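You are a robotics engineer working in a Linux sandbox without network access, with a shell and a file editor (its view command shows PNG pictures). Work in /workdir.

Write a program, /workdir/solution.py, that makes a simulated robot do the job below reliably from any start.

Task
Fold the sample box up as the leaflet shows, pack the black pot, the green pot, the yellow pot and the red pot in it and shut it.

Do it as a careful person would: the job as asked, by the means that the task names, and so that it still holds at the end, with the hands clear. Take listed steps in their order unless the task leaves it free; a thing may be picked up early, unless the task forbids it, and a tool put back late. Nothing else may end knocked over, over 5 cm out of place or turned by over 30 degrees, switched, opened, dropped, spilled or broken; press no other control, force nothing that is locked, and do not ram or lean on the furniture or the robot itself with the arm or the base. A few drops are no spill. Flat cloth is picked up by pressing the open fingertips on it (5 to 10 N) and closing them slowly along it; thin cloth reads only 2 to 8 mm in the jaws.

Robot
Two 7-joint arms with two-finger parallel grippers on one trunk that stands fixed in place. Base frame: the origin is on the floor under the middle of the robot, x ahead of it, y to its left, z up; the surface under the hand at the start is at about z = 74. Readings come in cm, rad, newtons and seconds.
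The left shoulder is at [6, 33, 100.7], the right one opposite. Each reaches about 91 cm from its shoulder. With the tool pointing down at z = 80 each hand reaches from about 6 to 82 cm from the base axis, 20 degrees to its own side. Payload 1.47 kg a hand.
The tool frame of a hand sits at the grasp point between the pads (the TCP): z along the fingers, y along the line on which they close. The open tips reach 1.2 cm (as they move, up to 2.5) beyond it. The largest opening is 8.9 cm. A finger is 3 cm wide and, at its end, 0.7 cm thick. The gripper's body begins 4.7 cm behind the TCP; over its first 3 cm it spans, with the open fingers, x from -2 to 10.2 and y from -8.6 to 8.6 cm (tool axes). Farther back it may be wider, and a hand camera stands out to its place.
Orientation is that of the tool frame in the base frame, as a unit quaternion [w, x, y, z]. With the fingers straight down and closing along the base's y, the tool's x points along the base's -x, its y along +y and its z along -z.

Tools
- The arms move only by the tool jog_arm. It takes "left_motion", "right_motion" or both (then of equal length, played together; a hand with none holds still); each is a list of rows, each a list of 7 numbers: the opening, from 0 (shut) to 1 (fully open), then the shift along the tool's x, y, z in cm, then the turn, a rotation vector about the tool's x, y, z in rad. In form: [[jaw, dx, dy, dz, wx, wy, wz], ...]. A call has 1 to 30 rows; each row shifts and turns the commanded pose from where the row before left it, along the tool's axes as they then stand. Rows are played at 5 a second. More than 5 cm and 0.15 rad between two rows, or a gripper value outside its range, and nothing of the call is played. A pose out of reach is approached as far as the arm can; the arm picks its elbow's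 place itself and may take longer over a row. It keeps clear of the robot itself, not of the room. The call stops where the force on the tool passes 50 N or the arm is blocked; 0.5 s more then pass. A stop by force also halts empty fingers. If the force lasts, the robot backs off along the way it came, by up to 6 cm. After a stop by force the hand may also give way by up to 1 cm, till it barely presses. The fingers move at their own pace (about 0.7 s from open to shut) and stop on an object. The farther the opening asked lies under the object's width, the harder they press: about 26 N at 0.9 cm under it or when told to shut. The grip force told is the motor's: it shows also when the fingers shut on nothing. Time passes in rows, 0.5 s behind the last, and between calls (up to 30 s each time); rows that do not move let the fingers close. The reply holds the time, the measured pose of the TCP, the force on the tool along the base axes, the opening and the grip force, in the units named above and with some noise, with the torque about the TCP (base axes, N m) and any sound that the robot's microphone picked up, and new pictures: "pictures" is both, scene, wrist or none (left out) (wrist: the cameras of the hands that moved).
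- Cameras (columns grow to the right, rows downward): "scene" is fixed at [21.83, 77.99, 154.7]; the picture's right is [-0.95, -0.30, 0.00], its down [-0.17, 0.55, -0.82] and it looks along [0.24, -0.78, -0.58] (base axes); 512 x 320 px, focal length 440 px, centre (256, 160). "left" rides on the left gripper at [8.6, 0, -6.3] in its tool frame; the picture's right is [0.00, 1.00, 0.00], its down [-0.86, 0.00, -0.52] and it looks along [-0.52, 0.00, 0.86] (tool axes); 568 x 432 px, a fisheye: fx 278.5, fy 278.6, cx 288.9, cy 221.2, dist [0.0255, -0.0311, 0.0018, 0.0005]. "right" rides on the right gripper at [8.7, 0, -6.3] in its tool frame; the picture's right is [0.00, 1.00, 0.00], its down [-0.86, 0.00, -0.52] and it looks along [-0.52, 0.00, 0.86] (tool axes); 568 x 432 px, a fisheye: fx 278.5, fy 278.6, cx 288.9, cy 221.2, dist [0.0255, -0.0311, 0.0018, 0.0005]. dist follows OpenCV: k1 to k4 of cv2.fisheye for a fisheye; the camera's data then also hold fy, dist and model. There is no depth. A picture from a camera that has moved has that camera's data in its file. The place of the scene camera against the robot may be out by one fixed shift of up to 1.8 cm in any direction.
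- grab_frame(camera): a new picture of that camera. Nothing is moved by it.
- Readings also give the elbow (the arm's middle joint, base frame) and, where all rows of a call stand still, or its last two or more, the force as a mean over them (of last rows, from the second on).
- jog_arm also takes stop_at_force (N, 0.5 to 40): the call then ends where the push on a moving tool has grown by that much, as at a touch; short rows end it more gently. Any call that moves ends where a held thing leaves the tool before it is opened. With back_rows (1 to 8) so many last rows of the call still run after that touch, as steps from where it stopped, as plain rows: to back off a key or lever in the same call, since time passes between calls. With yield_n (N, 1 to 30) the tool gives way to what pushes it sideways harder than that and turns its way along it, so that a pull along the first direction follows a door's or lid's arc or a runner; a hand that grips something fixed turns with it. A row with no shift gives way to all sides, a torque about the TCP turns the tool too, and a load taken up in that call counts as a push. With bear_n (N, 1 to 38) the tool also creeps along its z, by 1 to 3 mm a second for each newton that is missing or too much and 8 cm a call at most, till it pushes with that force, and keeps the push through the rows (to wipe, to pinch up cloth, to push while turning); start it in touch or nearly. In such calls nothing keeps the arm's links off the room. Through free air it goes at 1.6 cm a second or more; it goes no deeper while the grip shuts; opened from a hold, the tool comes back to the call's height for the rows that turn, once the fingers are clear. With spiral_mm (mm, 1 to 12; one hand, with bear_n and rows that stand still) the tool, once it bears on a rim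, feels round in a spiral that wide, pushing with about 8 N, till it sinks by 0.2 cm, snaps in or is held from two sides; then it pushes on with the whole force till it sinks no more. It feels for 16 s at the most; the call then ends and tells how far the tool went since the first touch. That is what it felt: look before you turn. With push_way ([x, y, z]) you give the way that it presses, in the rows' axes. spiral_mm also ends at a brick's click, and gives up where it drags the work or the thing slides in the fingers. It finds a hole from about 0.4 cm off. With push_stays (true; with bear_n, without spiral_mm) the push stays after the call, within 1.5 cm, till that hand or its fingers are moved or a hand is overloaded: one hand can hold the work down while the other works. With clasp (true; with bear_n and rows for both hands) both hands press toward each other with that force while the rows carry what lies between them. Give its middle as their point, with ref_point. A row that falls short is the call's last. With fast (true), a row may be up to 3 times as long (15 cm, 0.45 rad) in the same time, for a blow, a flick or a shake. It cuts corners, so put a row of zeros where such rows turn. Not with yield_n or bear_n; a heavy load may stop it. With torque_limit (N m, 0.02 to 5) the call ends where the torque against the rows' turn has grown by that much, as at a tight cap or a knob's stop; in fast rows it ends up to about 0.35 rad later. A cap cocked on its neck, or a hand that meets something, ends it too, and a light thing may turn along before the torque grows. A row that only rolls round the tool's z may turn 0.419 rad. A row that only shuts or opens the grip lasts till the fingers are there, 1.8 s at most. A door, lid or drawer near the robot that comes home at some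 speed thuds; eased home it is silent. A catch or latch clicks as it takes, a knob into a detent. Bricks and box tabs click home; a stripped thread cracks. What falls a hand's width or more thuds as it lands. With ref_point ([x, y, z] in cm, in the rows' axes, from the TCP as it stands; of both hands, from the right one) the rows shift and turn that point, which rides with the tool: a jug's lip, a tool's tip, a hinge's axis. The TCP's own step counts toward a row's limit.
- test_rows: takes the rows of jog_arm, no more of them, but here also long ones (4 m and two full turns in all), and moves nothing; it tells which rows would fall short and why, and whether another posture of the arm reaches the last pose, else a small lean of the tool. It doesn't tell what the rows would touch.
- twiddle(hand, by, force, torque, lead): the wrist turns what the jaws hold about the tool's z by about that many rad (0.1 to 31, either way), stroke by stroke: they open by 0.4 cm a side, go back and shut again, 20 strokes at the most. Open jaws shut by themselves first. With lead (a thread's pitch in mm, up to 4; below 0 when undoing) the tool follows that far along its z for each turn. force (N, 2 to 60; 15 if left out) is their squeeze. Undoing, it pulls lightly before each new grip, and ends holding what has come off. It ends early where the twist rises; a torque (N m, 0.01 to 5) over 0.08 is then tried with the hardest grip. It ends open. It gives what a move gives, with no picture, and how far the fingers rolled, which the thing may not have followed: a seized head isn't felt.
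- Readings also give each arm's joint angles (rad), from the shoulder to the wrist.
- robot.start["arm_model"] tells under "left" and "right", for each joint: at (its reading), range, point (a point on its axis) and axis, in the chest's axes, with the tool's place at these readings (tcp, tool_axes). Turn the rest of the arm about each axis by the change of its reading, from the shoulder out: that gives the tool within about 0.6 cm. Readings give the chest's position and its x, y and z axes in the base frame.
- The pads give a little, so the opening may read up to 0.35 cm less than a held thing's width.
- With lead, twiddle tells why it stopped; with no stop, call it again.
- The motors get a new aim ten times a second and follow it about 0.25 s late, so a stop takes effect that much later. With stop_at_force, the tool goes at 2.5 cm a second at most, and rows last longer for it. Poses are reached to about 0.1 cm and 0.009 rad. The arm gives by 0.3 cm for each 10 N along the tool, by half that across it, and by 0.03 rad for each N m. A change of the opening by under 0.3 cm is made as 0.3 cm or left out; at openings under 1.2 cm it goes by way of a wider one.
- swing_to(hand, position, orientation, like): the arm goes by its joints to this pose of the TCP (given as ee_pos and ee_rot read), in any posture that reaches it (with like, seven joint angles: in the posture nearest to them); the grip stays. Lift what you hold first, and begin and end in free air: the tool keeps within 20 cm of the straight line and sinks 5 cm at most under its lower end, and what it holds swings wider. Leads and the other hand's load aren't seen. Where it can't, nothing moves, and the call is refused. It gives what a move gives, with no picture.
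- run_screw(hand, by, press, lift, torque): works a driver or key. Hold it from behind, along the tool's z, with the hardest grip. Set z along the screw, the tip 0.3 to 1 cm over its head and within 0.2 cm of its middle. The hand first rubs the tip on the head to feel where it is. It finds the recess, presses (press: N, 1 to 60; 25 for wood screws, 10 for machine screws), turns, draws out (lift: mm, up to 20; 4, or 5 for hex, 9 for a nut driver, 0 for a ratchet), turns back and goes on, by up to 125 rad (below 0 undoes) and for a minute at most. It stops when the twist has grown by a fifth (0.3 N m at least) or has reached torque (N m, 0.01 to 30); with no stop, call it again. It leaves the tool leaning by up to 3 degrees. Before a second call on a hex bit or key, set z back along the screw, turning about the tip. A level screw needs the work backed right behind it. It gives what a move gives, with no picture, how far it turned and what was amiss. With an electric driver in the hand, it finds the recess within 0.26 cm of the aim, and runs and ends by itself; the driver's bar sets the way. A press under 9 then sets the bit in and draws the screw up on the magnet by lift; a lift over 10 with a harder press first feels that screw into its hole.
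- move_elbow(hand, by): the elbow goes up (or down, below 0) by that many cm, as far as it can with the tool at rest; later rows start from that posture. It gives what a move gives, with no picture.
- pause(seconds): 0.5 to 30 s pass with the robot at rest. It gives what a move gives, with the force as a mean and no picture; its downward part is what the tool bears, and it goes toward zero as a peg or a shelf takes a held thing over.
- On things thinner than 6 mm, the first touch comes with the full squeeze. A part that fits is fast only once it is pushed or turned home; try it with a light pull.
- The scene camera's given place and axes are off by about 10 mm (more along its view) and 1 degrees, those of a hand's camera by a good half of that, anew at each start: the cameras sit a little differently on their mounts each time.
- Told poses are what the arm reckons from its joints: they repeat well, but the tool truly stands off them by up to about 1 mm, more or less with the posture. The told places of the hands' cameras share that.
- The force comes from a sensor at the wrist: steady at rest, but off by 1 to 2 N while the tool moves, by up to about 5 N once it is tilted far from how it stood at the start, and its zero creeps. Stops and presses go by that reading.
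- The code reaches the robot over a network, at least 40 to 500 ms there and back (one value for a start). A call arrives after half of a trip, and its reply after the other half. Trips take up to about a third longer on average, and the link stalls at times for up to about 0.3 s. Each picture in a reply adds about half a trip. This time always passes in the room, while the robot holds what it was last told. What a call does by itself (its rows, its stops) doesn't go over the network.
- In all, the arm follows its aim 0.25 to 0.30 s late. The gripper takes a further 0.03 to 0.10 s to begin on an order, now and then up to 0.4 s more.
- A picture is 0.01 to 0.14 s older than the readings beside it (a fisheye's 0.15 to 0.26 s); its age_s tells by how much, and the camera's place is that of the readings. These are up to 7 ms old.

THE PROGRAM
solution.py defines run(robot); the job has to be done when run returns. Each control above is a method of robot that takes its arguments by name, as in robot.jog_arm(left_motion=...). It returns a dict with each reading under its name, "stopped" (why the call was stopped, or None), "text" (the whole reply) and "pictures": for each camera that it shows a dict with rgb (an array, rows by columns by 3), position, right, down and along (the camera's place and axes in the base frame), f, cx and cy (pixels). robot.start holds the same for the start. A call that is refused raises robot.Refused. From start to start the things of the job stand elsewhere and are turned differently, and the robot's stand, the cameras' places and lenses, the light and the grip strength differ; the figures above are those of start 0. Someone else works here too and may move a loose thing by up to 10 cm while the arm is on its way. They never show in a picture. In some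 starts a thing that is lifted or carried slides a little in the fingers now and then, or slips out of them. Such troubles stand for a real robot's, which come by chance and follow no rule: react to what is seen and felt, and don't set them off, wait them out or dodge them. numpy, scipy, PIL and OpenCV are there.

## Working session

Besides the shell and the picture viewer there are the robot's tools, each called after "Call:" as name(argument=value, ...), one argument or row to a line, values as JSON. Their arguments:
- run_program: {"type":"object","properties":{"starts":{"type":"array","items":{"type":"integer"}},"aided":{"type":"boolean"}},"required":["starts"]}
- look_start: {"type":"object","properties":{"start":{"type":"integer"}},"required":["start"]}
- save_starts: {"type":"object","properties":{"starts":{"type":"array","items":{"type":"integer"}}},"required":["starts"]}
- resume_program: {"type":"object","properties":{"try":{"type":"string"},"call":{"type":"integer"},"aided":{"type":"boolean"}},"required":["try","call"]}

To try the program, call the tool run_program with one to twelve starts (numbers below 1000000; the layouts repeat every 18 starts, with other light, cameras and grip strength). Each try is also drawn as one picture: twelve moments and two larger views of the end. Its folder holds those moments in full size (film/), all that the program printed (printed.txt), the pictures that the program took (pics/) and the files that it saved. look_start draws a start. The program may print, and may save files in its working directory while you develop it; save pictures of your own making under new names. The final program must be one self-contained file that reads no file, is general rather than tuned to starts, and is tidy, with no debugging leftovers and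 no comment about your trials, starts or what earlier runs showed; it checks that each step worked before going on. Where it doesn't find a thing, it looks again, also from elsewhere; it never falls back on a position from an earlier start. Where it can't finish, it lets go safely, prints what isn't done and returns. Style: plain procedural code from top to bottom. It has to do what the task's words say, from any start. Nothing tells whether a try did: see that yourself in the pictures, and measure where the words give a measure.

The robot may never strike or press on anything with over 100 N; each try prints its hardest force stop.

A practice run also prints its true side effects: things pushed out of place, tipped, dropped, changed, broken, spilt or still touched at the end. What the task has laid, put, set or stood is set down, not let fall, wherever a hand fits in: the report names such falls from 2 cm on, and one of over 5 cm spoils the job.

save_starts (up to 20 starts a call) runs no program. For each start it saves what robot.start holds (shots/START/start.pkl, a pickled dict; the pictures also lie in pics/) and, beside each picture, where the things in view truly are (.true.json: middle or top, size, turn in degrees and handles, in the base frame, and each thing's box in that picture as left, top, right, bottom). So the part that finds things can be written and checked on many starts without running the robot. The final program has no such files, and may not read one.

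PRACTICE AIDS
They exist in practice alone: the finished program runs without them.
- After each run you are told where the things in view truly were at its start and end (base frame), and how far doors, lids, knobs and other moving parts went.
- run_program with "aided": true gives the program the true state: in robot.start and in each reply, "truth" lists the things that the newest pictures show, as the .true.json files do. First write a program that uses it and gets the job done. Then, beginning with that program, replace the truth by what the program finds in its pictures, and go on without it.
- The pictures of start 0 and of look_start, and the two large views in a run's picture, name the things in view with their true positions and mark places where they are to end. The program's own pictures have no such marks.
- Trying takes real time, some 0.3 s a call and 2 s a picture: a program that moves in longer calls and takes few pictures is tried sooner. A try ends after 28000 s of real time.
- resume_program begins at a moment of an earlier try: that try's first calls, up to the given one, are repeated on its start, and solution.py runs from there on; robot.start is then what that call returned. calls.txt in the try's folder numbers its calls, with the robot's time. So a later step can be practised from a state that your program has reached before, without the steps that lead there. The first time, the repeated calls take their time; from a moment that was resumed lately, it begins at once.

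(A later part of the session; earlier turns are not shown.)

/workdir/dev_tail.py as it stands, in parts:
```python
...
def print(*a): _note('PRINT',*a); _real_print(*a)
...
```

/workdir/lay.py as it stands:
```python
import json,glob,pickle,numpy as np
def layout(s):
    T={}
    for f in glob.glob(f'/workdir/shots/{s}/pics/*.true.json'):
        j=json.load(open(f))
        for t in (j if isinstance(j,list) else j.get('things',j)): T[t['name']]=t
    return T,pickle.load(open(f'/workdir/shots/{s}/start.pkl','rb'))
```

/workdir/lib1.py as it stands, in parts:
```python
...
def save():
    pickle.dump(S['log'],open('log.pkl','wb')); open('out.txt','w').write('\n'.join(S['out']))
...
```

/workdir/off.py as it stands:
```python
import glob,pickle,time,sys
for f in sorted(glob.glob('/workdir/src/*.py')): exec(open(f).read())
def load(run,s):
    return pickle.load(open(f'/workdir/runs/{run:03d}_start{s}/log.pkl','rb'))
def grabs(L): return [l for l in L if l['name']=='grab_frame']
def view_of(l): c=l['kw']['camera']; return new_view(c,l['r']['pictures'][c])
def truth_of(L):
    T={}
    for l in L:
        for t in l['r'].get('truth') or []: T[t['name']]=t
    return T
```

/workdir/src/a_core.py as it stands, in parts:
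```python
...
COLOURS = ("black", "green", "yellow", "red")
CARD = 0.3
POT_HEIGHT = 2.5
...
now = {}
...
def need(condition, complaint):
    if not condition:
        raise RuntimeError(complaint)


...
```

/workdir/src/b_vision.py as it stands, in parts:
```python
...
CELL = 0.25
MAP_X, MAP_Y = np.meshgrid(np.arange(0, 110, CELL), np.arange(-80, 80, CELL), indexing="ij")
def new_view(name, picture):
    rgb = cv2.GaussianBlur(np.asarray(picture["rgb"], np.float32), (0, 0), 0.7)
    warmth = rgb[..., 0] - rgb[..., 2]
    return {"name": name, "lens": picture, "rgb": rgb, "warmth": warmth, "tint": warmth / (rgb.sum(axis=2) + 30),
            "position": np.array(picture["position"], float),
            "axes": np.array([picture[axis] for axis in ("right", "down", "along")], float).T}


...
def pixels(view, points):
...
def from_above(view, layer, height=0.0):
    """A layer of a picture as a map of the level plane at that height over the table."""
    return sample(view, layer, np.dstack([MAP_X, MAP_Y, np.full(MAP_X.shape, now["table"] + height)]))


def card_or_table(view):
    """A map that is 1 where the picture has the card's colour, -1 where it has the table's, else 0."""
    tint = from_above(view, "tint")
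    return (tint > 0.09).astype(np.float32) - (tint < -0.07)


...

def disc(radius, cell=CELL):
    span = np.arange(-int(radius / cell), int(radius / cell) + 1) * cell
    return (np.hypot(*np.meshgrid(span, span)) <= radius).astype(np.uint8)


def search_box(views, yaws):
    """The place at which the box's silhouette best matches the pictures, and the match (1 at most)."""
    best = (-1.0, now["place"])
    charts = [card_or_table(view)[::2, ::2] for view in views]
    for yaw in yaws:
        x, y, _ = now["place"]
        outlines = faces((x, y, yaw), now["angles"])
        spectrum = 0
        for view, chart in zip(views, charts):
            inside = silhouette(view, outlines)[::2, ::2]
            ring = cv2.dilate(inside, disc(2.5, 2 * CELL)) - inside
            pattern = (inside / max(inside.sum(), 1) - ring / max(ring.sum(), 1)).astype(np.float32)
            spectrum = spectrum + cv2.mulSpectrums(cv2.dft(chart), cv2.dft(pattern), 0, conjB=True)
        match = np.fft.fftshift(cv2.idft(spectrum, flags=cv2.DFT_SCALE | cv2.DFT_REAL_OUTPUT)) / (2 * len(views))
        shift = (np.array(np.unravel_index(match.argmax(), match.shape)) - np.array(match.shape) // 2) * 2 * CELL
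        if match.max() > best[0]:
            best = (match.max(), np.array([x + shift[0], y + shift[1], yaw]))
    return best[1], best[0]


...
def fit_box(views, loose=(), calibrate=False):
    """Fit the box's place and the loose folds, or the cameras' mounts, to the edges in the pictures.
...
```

View /workdir/tmp/a.png

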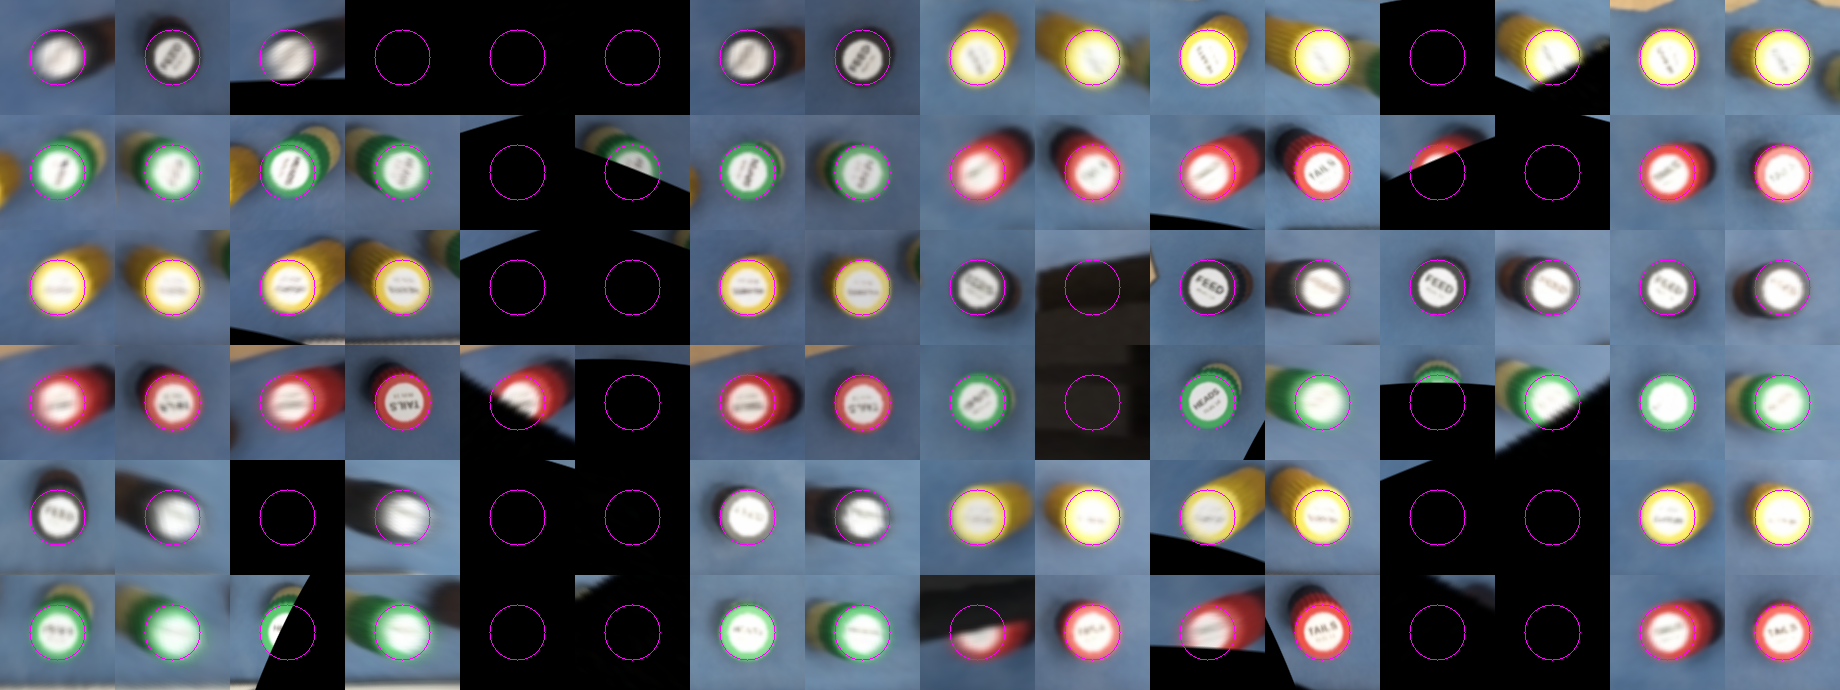

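```bash
cd /workdir; cat >> src/b_vision.py <<'E'


def find_table(views):
    """A map of the bare table top."""
    seen = np.any([card_or_table(view) < 0 for view in views], axis=0).astype(np.uint8)
    count, patches, sizes, _ = cv2.connectedComponentsWithStats(cv2.morphologyEx(seen, cv2.MORPH_OPEN, disc(0.8)))
    need(count > 1, "the table was not found")
    return (patches == 1 + sizes[1:, cv2.CC_STAT_AREA].argmax()).astype(np.uint8)


def mean_over(chart, shape):
    return cv2.filter2D(chart, -1, shape / shape.sum())


def find_pots(views):
    """The pots' places by colour: each shows a white label in the ring of its cap."""
    best = {}
    for view in views:
        rgb = from_above(view, "rgb", POT_HEIGHT + CARD / 2)
        white = rgb.min(axis=2)
        label, cap = mean_over(rgb, disc(1.1)), mean_over(rgb, ring(1.6, 1.9))
        contrast = 1 - (cv2.dilate(white, ring(1.7, 2.1)) + 20) / (label.min(axis=2) + 20)
        score = cv2.GaussianBlur(contrast, (0, 0), 0.6)
        surround = mean_over(np.abs(card_or_table(view, POT_HEIGHT)), ring(2.5, 4.5))
        peaks = (score == cv2.dilate(score, disc(2.0))) & (score > 0.15) & (surround > 0.4)
        for cell in map(tuple, np.argwhere(peaks & (label.min(axis=2) > 1.25 * np.median(white[white > 20])))):
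            r, g, b = cap[cell] / label[cell]
            likeness = {"black": 0.3 - np.ptp([r, g, b]), "green": g - max(r, b), "yellow": min(r, g) - b, "red": r - g}
            colour = max(likeness, key=likeness.get)
            near = tuple(slice(max(i - 2, 0), i + 3) for i in cell)
            weight = np.maximum(score[near] - 0.6 * score[cell], 0)
            place = np.array([*(np.average(chart[near], weights=weight) for chart in (MAP_X, MAP_Y)), now["table"]])
            if likeness[colour] > 0.1 and score[cell] > best.get(colour, (0,))[0]:
                best[colour] = (score[cell], place)
    return {colour: place for colour, (_, place) in best.items()}
E
python - <<'E'
import re
s=open('/workdir/src/b_vision.py').read()
s=s.replace('''def card_or_table(view):
    """A map that is 1 where the picture has the card's colour, -1 where it has the table's, else 0."""
    tint = from_above(view, "tint")''','''def card_or_table(view, height=0.0):
    """A map that is 1 where the picture has the card's colour, -1 where it has the table's, else 0."""
    tint = from_above(view, "tint", height)''')
s=s.replace('''def disc(radius, cell=CELL):
    span = np.arange(-int(radius / cell), int(radius / cell) + 1) * cell
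    return (np.hypot(*np.meshgrid(span, span)) <= radius).astype(np.uint8)
''','''def ring(inner, outer):
    span = np.arange(-int(outer / CELL), int(outer / CELL) + 1) * CELL
    radius = np.hypot(*np.meshgrid(span, span))
    return ((inner <= radius) & (radius <= outer)).astype(np.uint8)


def disc(radius):
    return ring(0, radius)
''')
s=s.replace('''            ring = cv2.dilate(inside, disc(2.5, 2 * CELL)) - inside
            pattern = (inside / max(inside.sum(), 1) - ring / max(ring.sum(), 1)).astype(np.float32)''','''            around = cv2.dilate(inside, disc(2.5)[::2, ::2]) - inside
            pattern = (inside / max(inside.sum(), 1) - around / max(around.sum(), 1)).astype(np.float32)''')
open('/workdir/src/b_vision.py','w').write(s)
E
cat > t5.py <<'E'
exec(open('off.py').read().replace("exec(open(f).read())","exec(open(f).read().replace('{colour: place for colour, (_, place) in best.items()}','best'))"))
from lay import layout
def rep(P,T): return ' '.join(f"{c[0]}:{P[c][0]:.2f},{np.linalg.norm(P[c][1][:2]-T[c+' pot']['centre'][:2]):.2f}" if c in P else c[0]+':---------' for c in COLOURS)
for s in (0,8,13):
    L=load(39,s); G=grabs(L); V=[view_of(l) for l in G]; T=truth_of(L)
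    H=[v for v in V if v['name']!='scene']
    now.update(G[0]['now']); now['place'],m=search_box(V[:3],range(-180,180,5)); fit_box(H[:6],calibrate=True)
    for v in H:
        t=time.time(); P=find_pots([v]); print(s,v['name'][0],rep(P,T),round(time.time()-t,2))
    top=find_table(H); print('edge',MAP_X[(top.sum(1)*CELL>15).argmax(),0])
for s in range(18):
    T,st=layout(s); now['mounts']={}
    V=[new_view(n,p) for n,p in st['pictures'].items()]
    top=find_table(V); print(s,'edge',MAP_X[(top.sum(1)*CELL>15).argmax(),0],' | '.join(rep(find_pots([v]),T) for v in V))
E
python t5.py
```

```text
0 l b:0.34,0.29 g:0.43,0.27 y:0.34,0.28 r:0.39,0.32 0.18
0 r b:0.50,0.08 g:0.36,0.13 y:0.32,0.08 r:0.40,0.03 0.18
0 l b:0.29,0.48 g:0.52,0.39 y:0.38,0.39 r:0.40,0.49 0.16
0 r b:--------- g:0.45,0.27 y:0.36,0.16 r:0.46,0.14 0.15
0 l b:--------- g:--------- y:--------- r:0.39,0.63 0.14
0 r b:0.27,30.23 g:--------- y:--------- r:--------- 0.14
0 l b:0.45,0.16 g:0.49,0.10 y:0.45,0.08 r:0.43,0.13 0.15
0 r b:0.53,0.12 g:0.38,0.11 y:0.34,0.07 r:0.43,0.06 0.15
edge 30.0
8 l b:0.45,0.20 g:0.42,0.07 y:0.32,0.09 r:0.37,0.24 0.14
8 r b:0.33,0.13 g:0.29,0.07 y:0.26,0.13 r:0.36,0.10 0.15
8 l b:0.16,10.26 g:--------- y:0.38,0.11 r:0.40,0.29 0.15
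8 r b:0.31,0.13 g:0.32,0.17 y:0.30,0.15 r:0.35,0.14 0.14
8 l b:--------- g:--------- y:--------- r:--------- 0.13
8 r b:--------- g:--------- y:0.29,0.15 r:--------- 0.14
8 l b:0.35,0.12 g:0.30,0.04 y:0.35,0.13 r:0.45,0.19 0.15
8 r b:0.40,0.14 g:0.39,0.13 y:0.26,0.15 r:0.30,0.14 0.15
edge 35.0
13 l b:0.44,0.19 g:0.47,0.08 y:0.32,0.19 r:--------- 0.15
13 r b:--------- g:--------- y:0.24,0.15 r:0.34,0.08 0.14
13 l b:0.48,0.18 g:0.51,0.19 y:0.32,0.36 r:0.35,0.41 0.15
13 r b:0.41,0.27 g:0.31,0.33 y:0.31,0.25 r:0.43,0.19 0.14
13 l b:0.53,0.10 g:--------- y:--------- r:--------- 0.15
13 r b:0.40,0.18 g:0.38,0.39 y:--------- r:--------- 0.13
13 l b:0.43,0.09 g:0.38,0.06 y:0.40,0.20 r:0.42,0.23 0.13
13 r b:0.39,0.15 g:0.35,0.17 y:0.27,0.04 r:0.40,0.06 0.14
edge 20.0
0 edge 29.25 b:0.29,28.93 g:--------- y:0.23,1.89 r:0.27,1.91 | b:0.46,1.29 g:0.37,2.27 y:0.29,1.93 r:0.42,1.54 | b:0.41,0.60 g:0.38,0.36 y:0.34,0.34 r:0.38,0.47
1 edge 21.0 b:0.42,2.80 g:0.36,2.72 y:0.34,2.83 r:0.41,2.82 | b:0.40,0.71 g:0.31,1.12 y:0.29,0.80 r:0.39,0.65 | b:0.43,0.74 g:0.38,0.54 y:0.37,0.62 r:0.41,0.81
2 edge 34.25 b:0.31,0.76 g:0.28,0.72 y:--------- r:0.24,0.86 | b:0.27,0.74 g:0.34,0.43 y:0.31,0.28 r:0.40,0.29 | b:0.34,0.57 g:0.31,0.50 y:--------- r:0.24,1.05
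3 edge 19.5 b:0.28,2.91 g:--------- y:0.25,2.57 r:--------- | b:0.43,0.18 g:0.38,0.04 y:0.28,0.16 r:0.41,0.30 | b:0.41,0.96 g:0.41,0.71 y:0.36,0.47 r:0.35,1.15
4 edge 18.5 b:0.45,1.53 g:0.40,1.50 y:0.35,1.52 r:0.41,1.46 | b:0.30,0.43 g:0.38,0.44 y:0.30,0.31 r:0.37,0.32 | b:0.45,0.84 g:0.38,1.27 y:0.38,0.90 r:0.45,1.03
5 edge 28.75 b:0.35,2.83 g:0.33,3.84 y:0.27,3.50 r:0.31,4.64 | b:0.46,1.90 g:0.39,1.99 y:0.26,2.22 r:0.31,1.93 | b:0.35,2.13 g:0.36,1.07 y:0.26,1.69 r:0.37,0.57
6 edge 28.5 b:0.37,1.67 g:0.37,1.51 y:0.29,1.46 r:0.33,1.50 | b:0.36,0.47 g:0.37,0.33 y:0.30,0.27 r:0.37,0.36 | b:0.40,1.51 g:0.35,1.32 y:0.25,1.03 r:---------
7 edge 24.5 b:0.45,2.33 g:0.40,2.29 y:0.39,2.08 r:0.34,2.49 | b:0.44,0.52 g:0.35,0.57 y:0.24,0.80 r:0.40,0.38 | b:0.44,0.58 g:0.39,0.59 y:0.34,0.64 r:0.36,0.58
8 edge 33.25 b:0.40,0.45 g:0.34,0.57 y:0.25,0.73 r:0.29,0.96 | b:0.35,2.99 g:0.29,2.66 y:--------- r:0.37,1.75 | b:0.38,0.25 g:0.37,0.31 y:0.28,0.33 r:0.36,0.46
9 edge 28.5 b:0.39,1.17 g:0.35,0.95 y:0.24,1.53 r:0.29,1.61 | b:0.41,2.40 g:--------- y:0.34,1.92 r:0.42,1.50 | b:0.43,1.35 g:0.36,1.05 y:0.36,1.48 r:0.37,1.74
10 edge 28.75 b:0.49,1.26 g:--------- y:0.29,0.99 r:--------- | b:0.37,1.01 g:0.35,1.02 y:0.31,1.03 r:0.39,1.00 | b:0.43,0.70 g:0.40,0.74 y:0.24,0.51 r:0.36,0.78
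11 edge 25.25 b:0.47,0.42 g:0.36,0.37 y:0.32,0.40 r:0.41,0.48 | b:0.41,1.06 g:--------- y:0.26,1.22 r:0.44,0.52 | b:0.48,0.93 g:0.44,0.75 y:0.35,0.83 r:0.37,1.00
12 edge 24.5 b:0.39,2.30 g:0.41,2.02 y:0.25,2.76 r:0.30,2.61 | b:0.46,2.33 g:--------- y:0.23,2.12 r:0.47,1.33 | b:0.38,0.55 g:0.37,0.68 y:0.32,0.52 r:0.29,0.52
13 edge 17.5 b:0.46,2.18 g:--------- y:0.30,2.06 r:0.41,1.79 | b:0.43,0.82 g:0.33,0.97 y:0.26,0.83 r:0.35,0.71 | b:0.46,0.43 g:0.46,0.48 y:0.32,0.31 r:0.41,0.37
14 edge 34.75 b:0.39,2.14 g:--------- y:0.25,2.74 r:0.29,2.88 | b:0.44,1.71 g:0.47,1.62 y:--------- r:0.47,1.45 | b:0.36,0.79 g:0.31,0.78 y:--------- r:0.32,0.89
15 edge 24.5 b:0.39,1.95 g:0.37,1.76 y:0.27,2.15 r:0.37,1.56 | b:0.39,0.41 g:0.42,0.38 y:0.28,0.49 r:0.43,0.22 | b:0.48,0.45 g:0.45,0.36 y:0.44,0.16 r:0.41,0.49
16 edge 34.25 b:--------- g:0.32,0.95 y:0.26,0.94 r:0.36,0.79 | b:0.29,2.15 g:0.30,1.31 y:0.27,1.03 r:0.33,0.82 | b:0.47,2.03 g:0.44,1.81 y:--------- r:---------
17 edge 24.0 b:0.26,20.29 g:--------- y:--------- r:0.22,3.84 | b:0.46,1.39 g:0.29,1.13 y:0.24,1.81 r:0.44,0.78 | b:0.44,0.21 g:0.36,0.20 y:0.27,0.32 r:0.34,0.30
```

```bash
cd /workdir; cat > t6.py <<'E'
exec(open('off.py').read())
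from PIL import Image
ims=[]
for s,i in ((0,5),(8,2)):
    L=load(39,s); G=grabs(L); V=[view_of(l) for l in G]; T=truth_of(L)
    H=[v for v in V if v['name']!='scene']
    now.update(G[0]['now']); now['place'],m=search_box(V[:3],range(-180,180,5)); fit_box(H[:6],calibrate=True)
    v=H[i]; p=find_pots([v])['black']; print(p); im=np.array(v['lens']['rgb']).copy()
    cv2.circle(im,tuple(pixels(v,p+2.6*Z).astype(int).tolist()),20,(255,0,0),1); ims.append(im)
Image.fromarray(np.hstack(ims)).save('tmp/a.png')
E
python t6.py
```

```text
[63.67170321  5.50371767 74.        ]
[71.82693359 17.53798683 74.        ]
```

View /workdir/tmp/a.png

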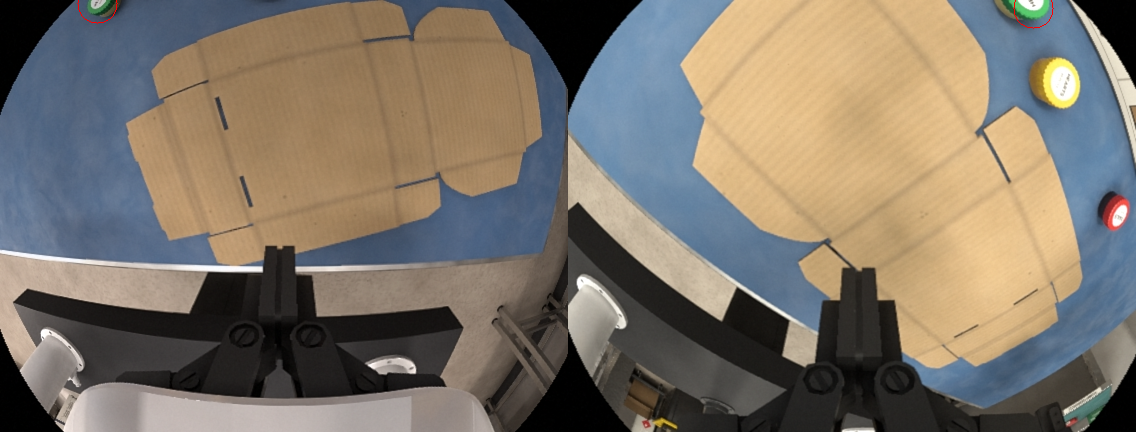

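```bash
cd /workdir; python - <<'E'
s=open('/workdir/src/b_vision.py').read()
i=s.index('def find_pots')
s=s[:i]+'''def find_pots(views):
    """The pots' places by colour: each shows a white label in the ring of its cap."""
    cap = np.argwhere(ring(1.6, 1.9)) - int(1.9 / CELL)
    found = []
    for view in views:
        rgb = from_above(view, "rgb", POT_HEIGHT)
        white, label = rgb.min(axis=2), mean_over(rgb, disc(1.1))
        contrast = 1 - (cv2.dilate(white, ring(1.7, 2.1)) + 20) / (label.min(axis=2) + 20)
        score = cv2.GaussianBlur(contrast, (0, 0), 0.6)
        surround = mean_over(np.abs(card_or_table(view, POT_HEIGHT)), ring(2.5, 4.5))
        peaks = (score == cv2.dilate(score, disc(2.0))) & (score > 0.15) & (surround > 0.4)
        for cell in np.argwhere(peaks[8:-8, 8:-8]) + 8:
            r, g, b = (rgb[tuple((cell + cap).T)] / label[tuple(cell)]).T
            likeness = np.array([0.2 - np.ptp([r, g, b], axis=0) / 2, g - np.maximum(r, b), np.minimum(r, g) - b, r - g])
            votes = ((likeness == likeness.max(axis=0)) & (likeness > 0.05)).mean(axis=1)
            near = tuple(slice(i - 2, i + 3) for i in cell)
            weight = np.maximum(score[near] - 0.6 * score[tuple(cell)], 0)
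            place = np.array([*(np.average(chart[near], weights=weight) for chart in (MAP_X, MAP_Y)), now["table"]])
            if votes.max() > 0.8:
                found.append((score[tuple(cell)], COLOURS[votes.argmax()], place))
    pots = {}
    for _, colour, place in sorted(found, key=lambda each: -each[0]):
        if colour not in pots and all(np.linalg.norm(place - other) > 3 for other in pots.values()):
            pots[colour] = place
    return pots
'''
open('/workdir/src/b_vision.py','w').write(s)
s=open('/workdir/t5.py').read()
s=s.replace("""'{colour: place for colour, (_, place) in best.items()}','best'""","""'    return pots\\\\n','    return {c:(max(f[0] for f in found if f[2] is p),p) for c,p in pots.items()}\\\\n'""")
open('/workdir/t5.py','w').write(s)
E
python t5.py | cut -c1-190 | sed -E 's/ 0\.1[0-9]$//' | awk 'NR<=27 || /[0-9][0-9]\.[0-9][0-9] [gyr|]/' | head -40
```

```text
0 l b:0.35,0.09 g:0.45,0.19 y:0.35,0.11 r:0.38,0.12 0.1
0 r b:0.50,0.10 g:--------- y:0.33,0.08 r:0.40,0.08 0.09
0 l b:0.31,0.13 g:0.51,0.23 y:0.39,0.18 r:0.38,0.20
0 r b:--------- g:--------- y:0.38,0.11 r:0.45,0.12 0.1
0 l b:--------- g:--------- y:--------- r:--------- 0.1
0 r b:--------- g:--------- y:--------- r:--------- 0.1
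0 l b:0.43,0.09 g:0.48,0.05 y:0.44,0.04 r:0.42,0.04 0.09
0 r b:0.51,0.18 g:0.35,0.07 y:0.33,0.11 r:0.43,0.08 0.1
edge 30.0
8 l b:0.45,0.10 g:0.41,0.03 y:0.32,0.09 r:0.35,0.14 0.1
8 r b:0.34,0.39 g:--------- y:0.28,0.34 r:0.37,0.26 0.1
8 l b:--------- g:--------- y:0.37,0.07 r:0.38,0.14
8 r b:0.31,0.35 g:--------- y:0.27,0.14 r:0.36,0.09 0.1
8 l b:--------- g:--------- y:--------- r:--------- 0.1
8 r b:--------- g:--------- y:--------- r:--------- 0.1
8 l b:0.33,0.09 g:0.29,0.04 y:0.35,0.12 r:0.42,0.14 0.09
8 r b:0.40,0.10 g:0.37,0.12 y:0.24,0.19 r:0.30,0.18 0.1
edge 35.0
13 l b:0.46,0.12 g:0.46,0.06 y:0.31,0.06 r:--------- 0.09
13 r b:--------- g:--------- y:0.24,0.10 r:0.34,0.09
13 l b:0.50,0.10 g:0.48,0.09 y:0.32,0.13 r:--------- 0.1
13 r b:0.39,0.07 g:--------- y:0.31,0.12 r:0.40,0.10
13 l b:0.52,0.05 g:--------- y:--------- r:--------- 0.09
13 r b:0.37,0.08 g:--------- y:--------- r:--------- 0.1
13 l b:0.42,0.07 g:0.38,0.05 y:0.38,0.08 r:0.41,0.07 0.1
13 r b:0.39,0.10 g:0.31,0.08 y:0.26,0.04 r:0.41,0.07 0.1
edge 20.0
```

```bash
cd /workdir; sed -i 's|g - np.maximum(r, b), np.minimum|g - (r + b) / 2, np.minimum|; s|votes.max() > 0.8|votes.max() > 0.75|' src/b_vision.py; python t5.py > tmp/o.txt; head -27 tmp/o.txt | sed -E 's/,[0-9.]+//g' | cut -c1-50 | paste - - - ; tail -18 tmp/o.txt | grep -o -E "[bgyr]:---" | sort | uniq -c;  tail -18 tmp/o.txt | grep -o -E "[bgyr]:0\.[0-9]+,([4-9]|[0-9][0-9])\.[0-9]+"
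```

```text
0 l b:0.35 g:0.45 y:0.35 r:0.38 0.12	0 r b:0.50 g:0.37 y:0.33 r:0.40 0.12	0 l b:0.31 g:0.51 y:0.39 r:0.38 0.11
0 r b:--------- g:0.43 y:0.38 r:0.45 0.11	0 l b:--------- g:--------- y:--------- r:--------	0 r b:--------- g:--------- y:--------- r:--------
0 l b:0.43 g:0.48 y:0.44 r:0.42 0.11	0 r b:0.51 g:0.35 y:0.33 r:0.43 0.11	edge 30.0
8 l b:0.45 g:0.41 y:0.32 r:0.35 0.1	8 r b:0.34 g:0.28 y:0.28 r:0.37 0.12	8 l b:--------- g:--------- y:0.37 r:0.38 0.11
8 r b:0.31 g:0.32 y:0.27 r:0.36 0.11	8 l b:--------- g:--------- y:--------- r:--------	8 r b:--------- g:--------- y:--------- r:--------
8 l b:0.33 g:0.29 y:0.35 r:0.42 0.13	8 r b:0.40 g:0.37 y:0.24 r:0.30 0.12	edge 35.0
13 l b:0.46 g:0.46 y:0.31 r:--------- 0.11	13 r b:--------- g:--------- y:0.24 r:0.34 0.1	13 l b:0.50 g:0.48 y:0.32 r:--------- 0.1
13 r b:0.39 g:0.30 y:0.31 r:0.40 0.11	13 l b:0.52 g:--------- y:--------- r:--------- 0.	13 r b:0.37 g:--------- y:--------- r:--------- 0.
13 l b:0.42 g:0.38 y:0.38 r:0.41 0.11	13 r b:0.39 g:0.31 y:0.26 r:0.41 0.1	edge 20.0
      1 b:---
     12 g:---
     11 r:---
     24 y:---
r:0.30,4.80
b:0.24,5.71
r:0.25,4.01
```

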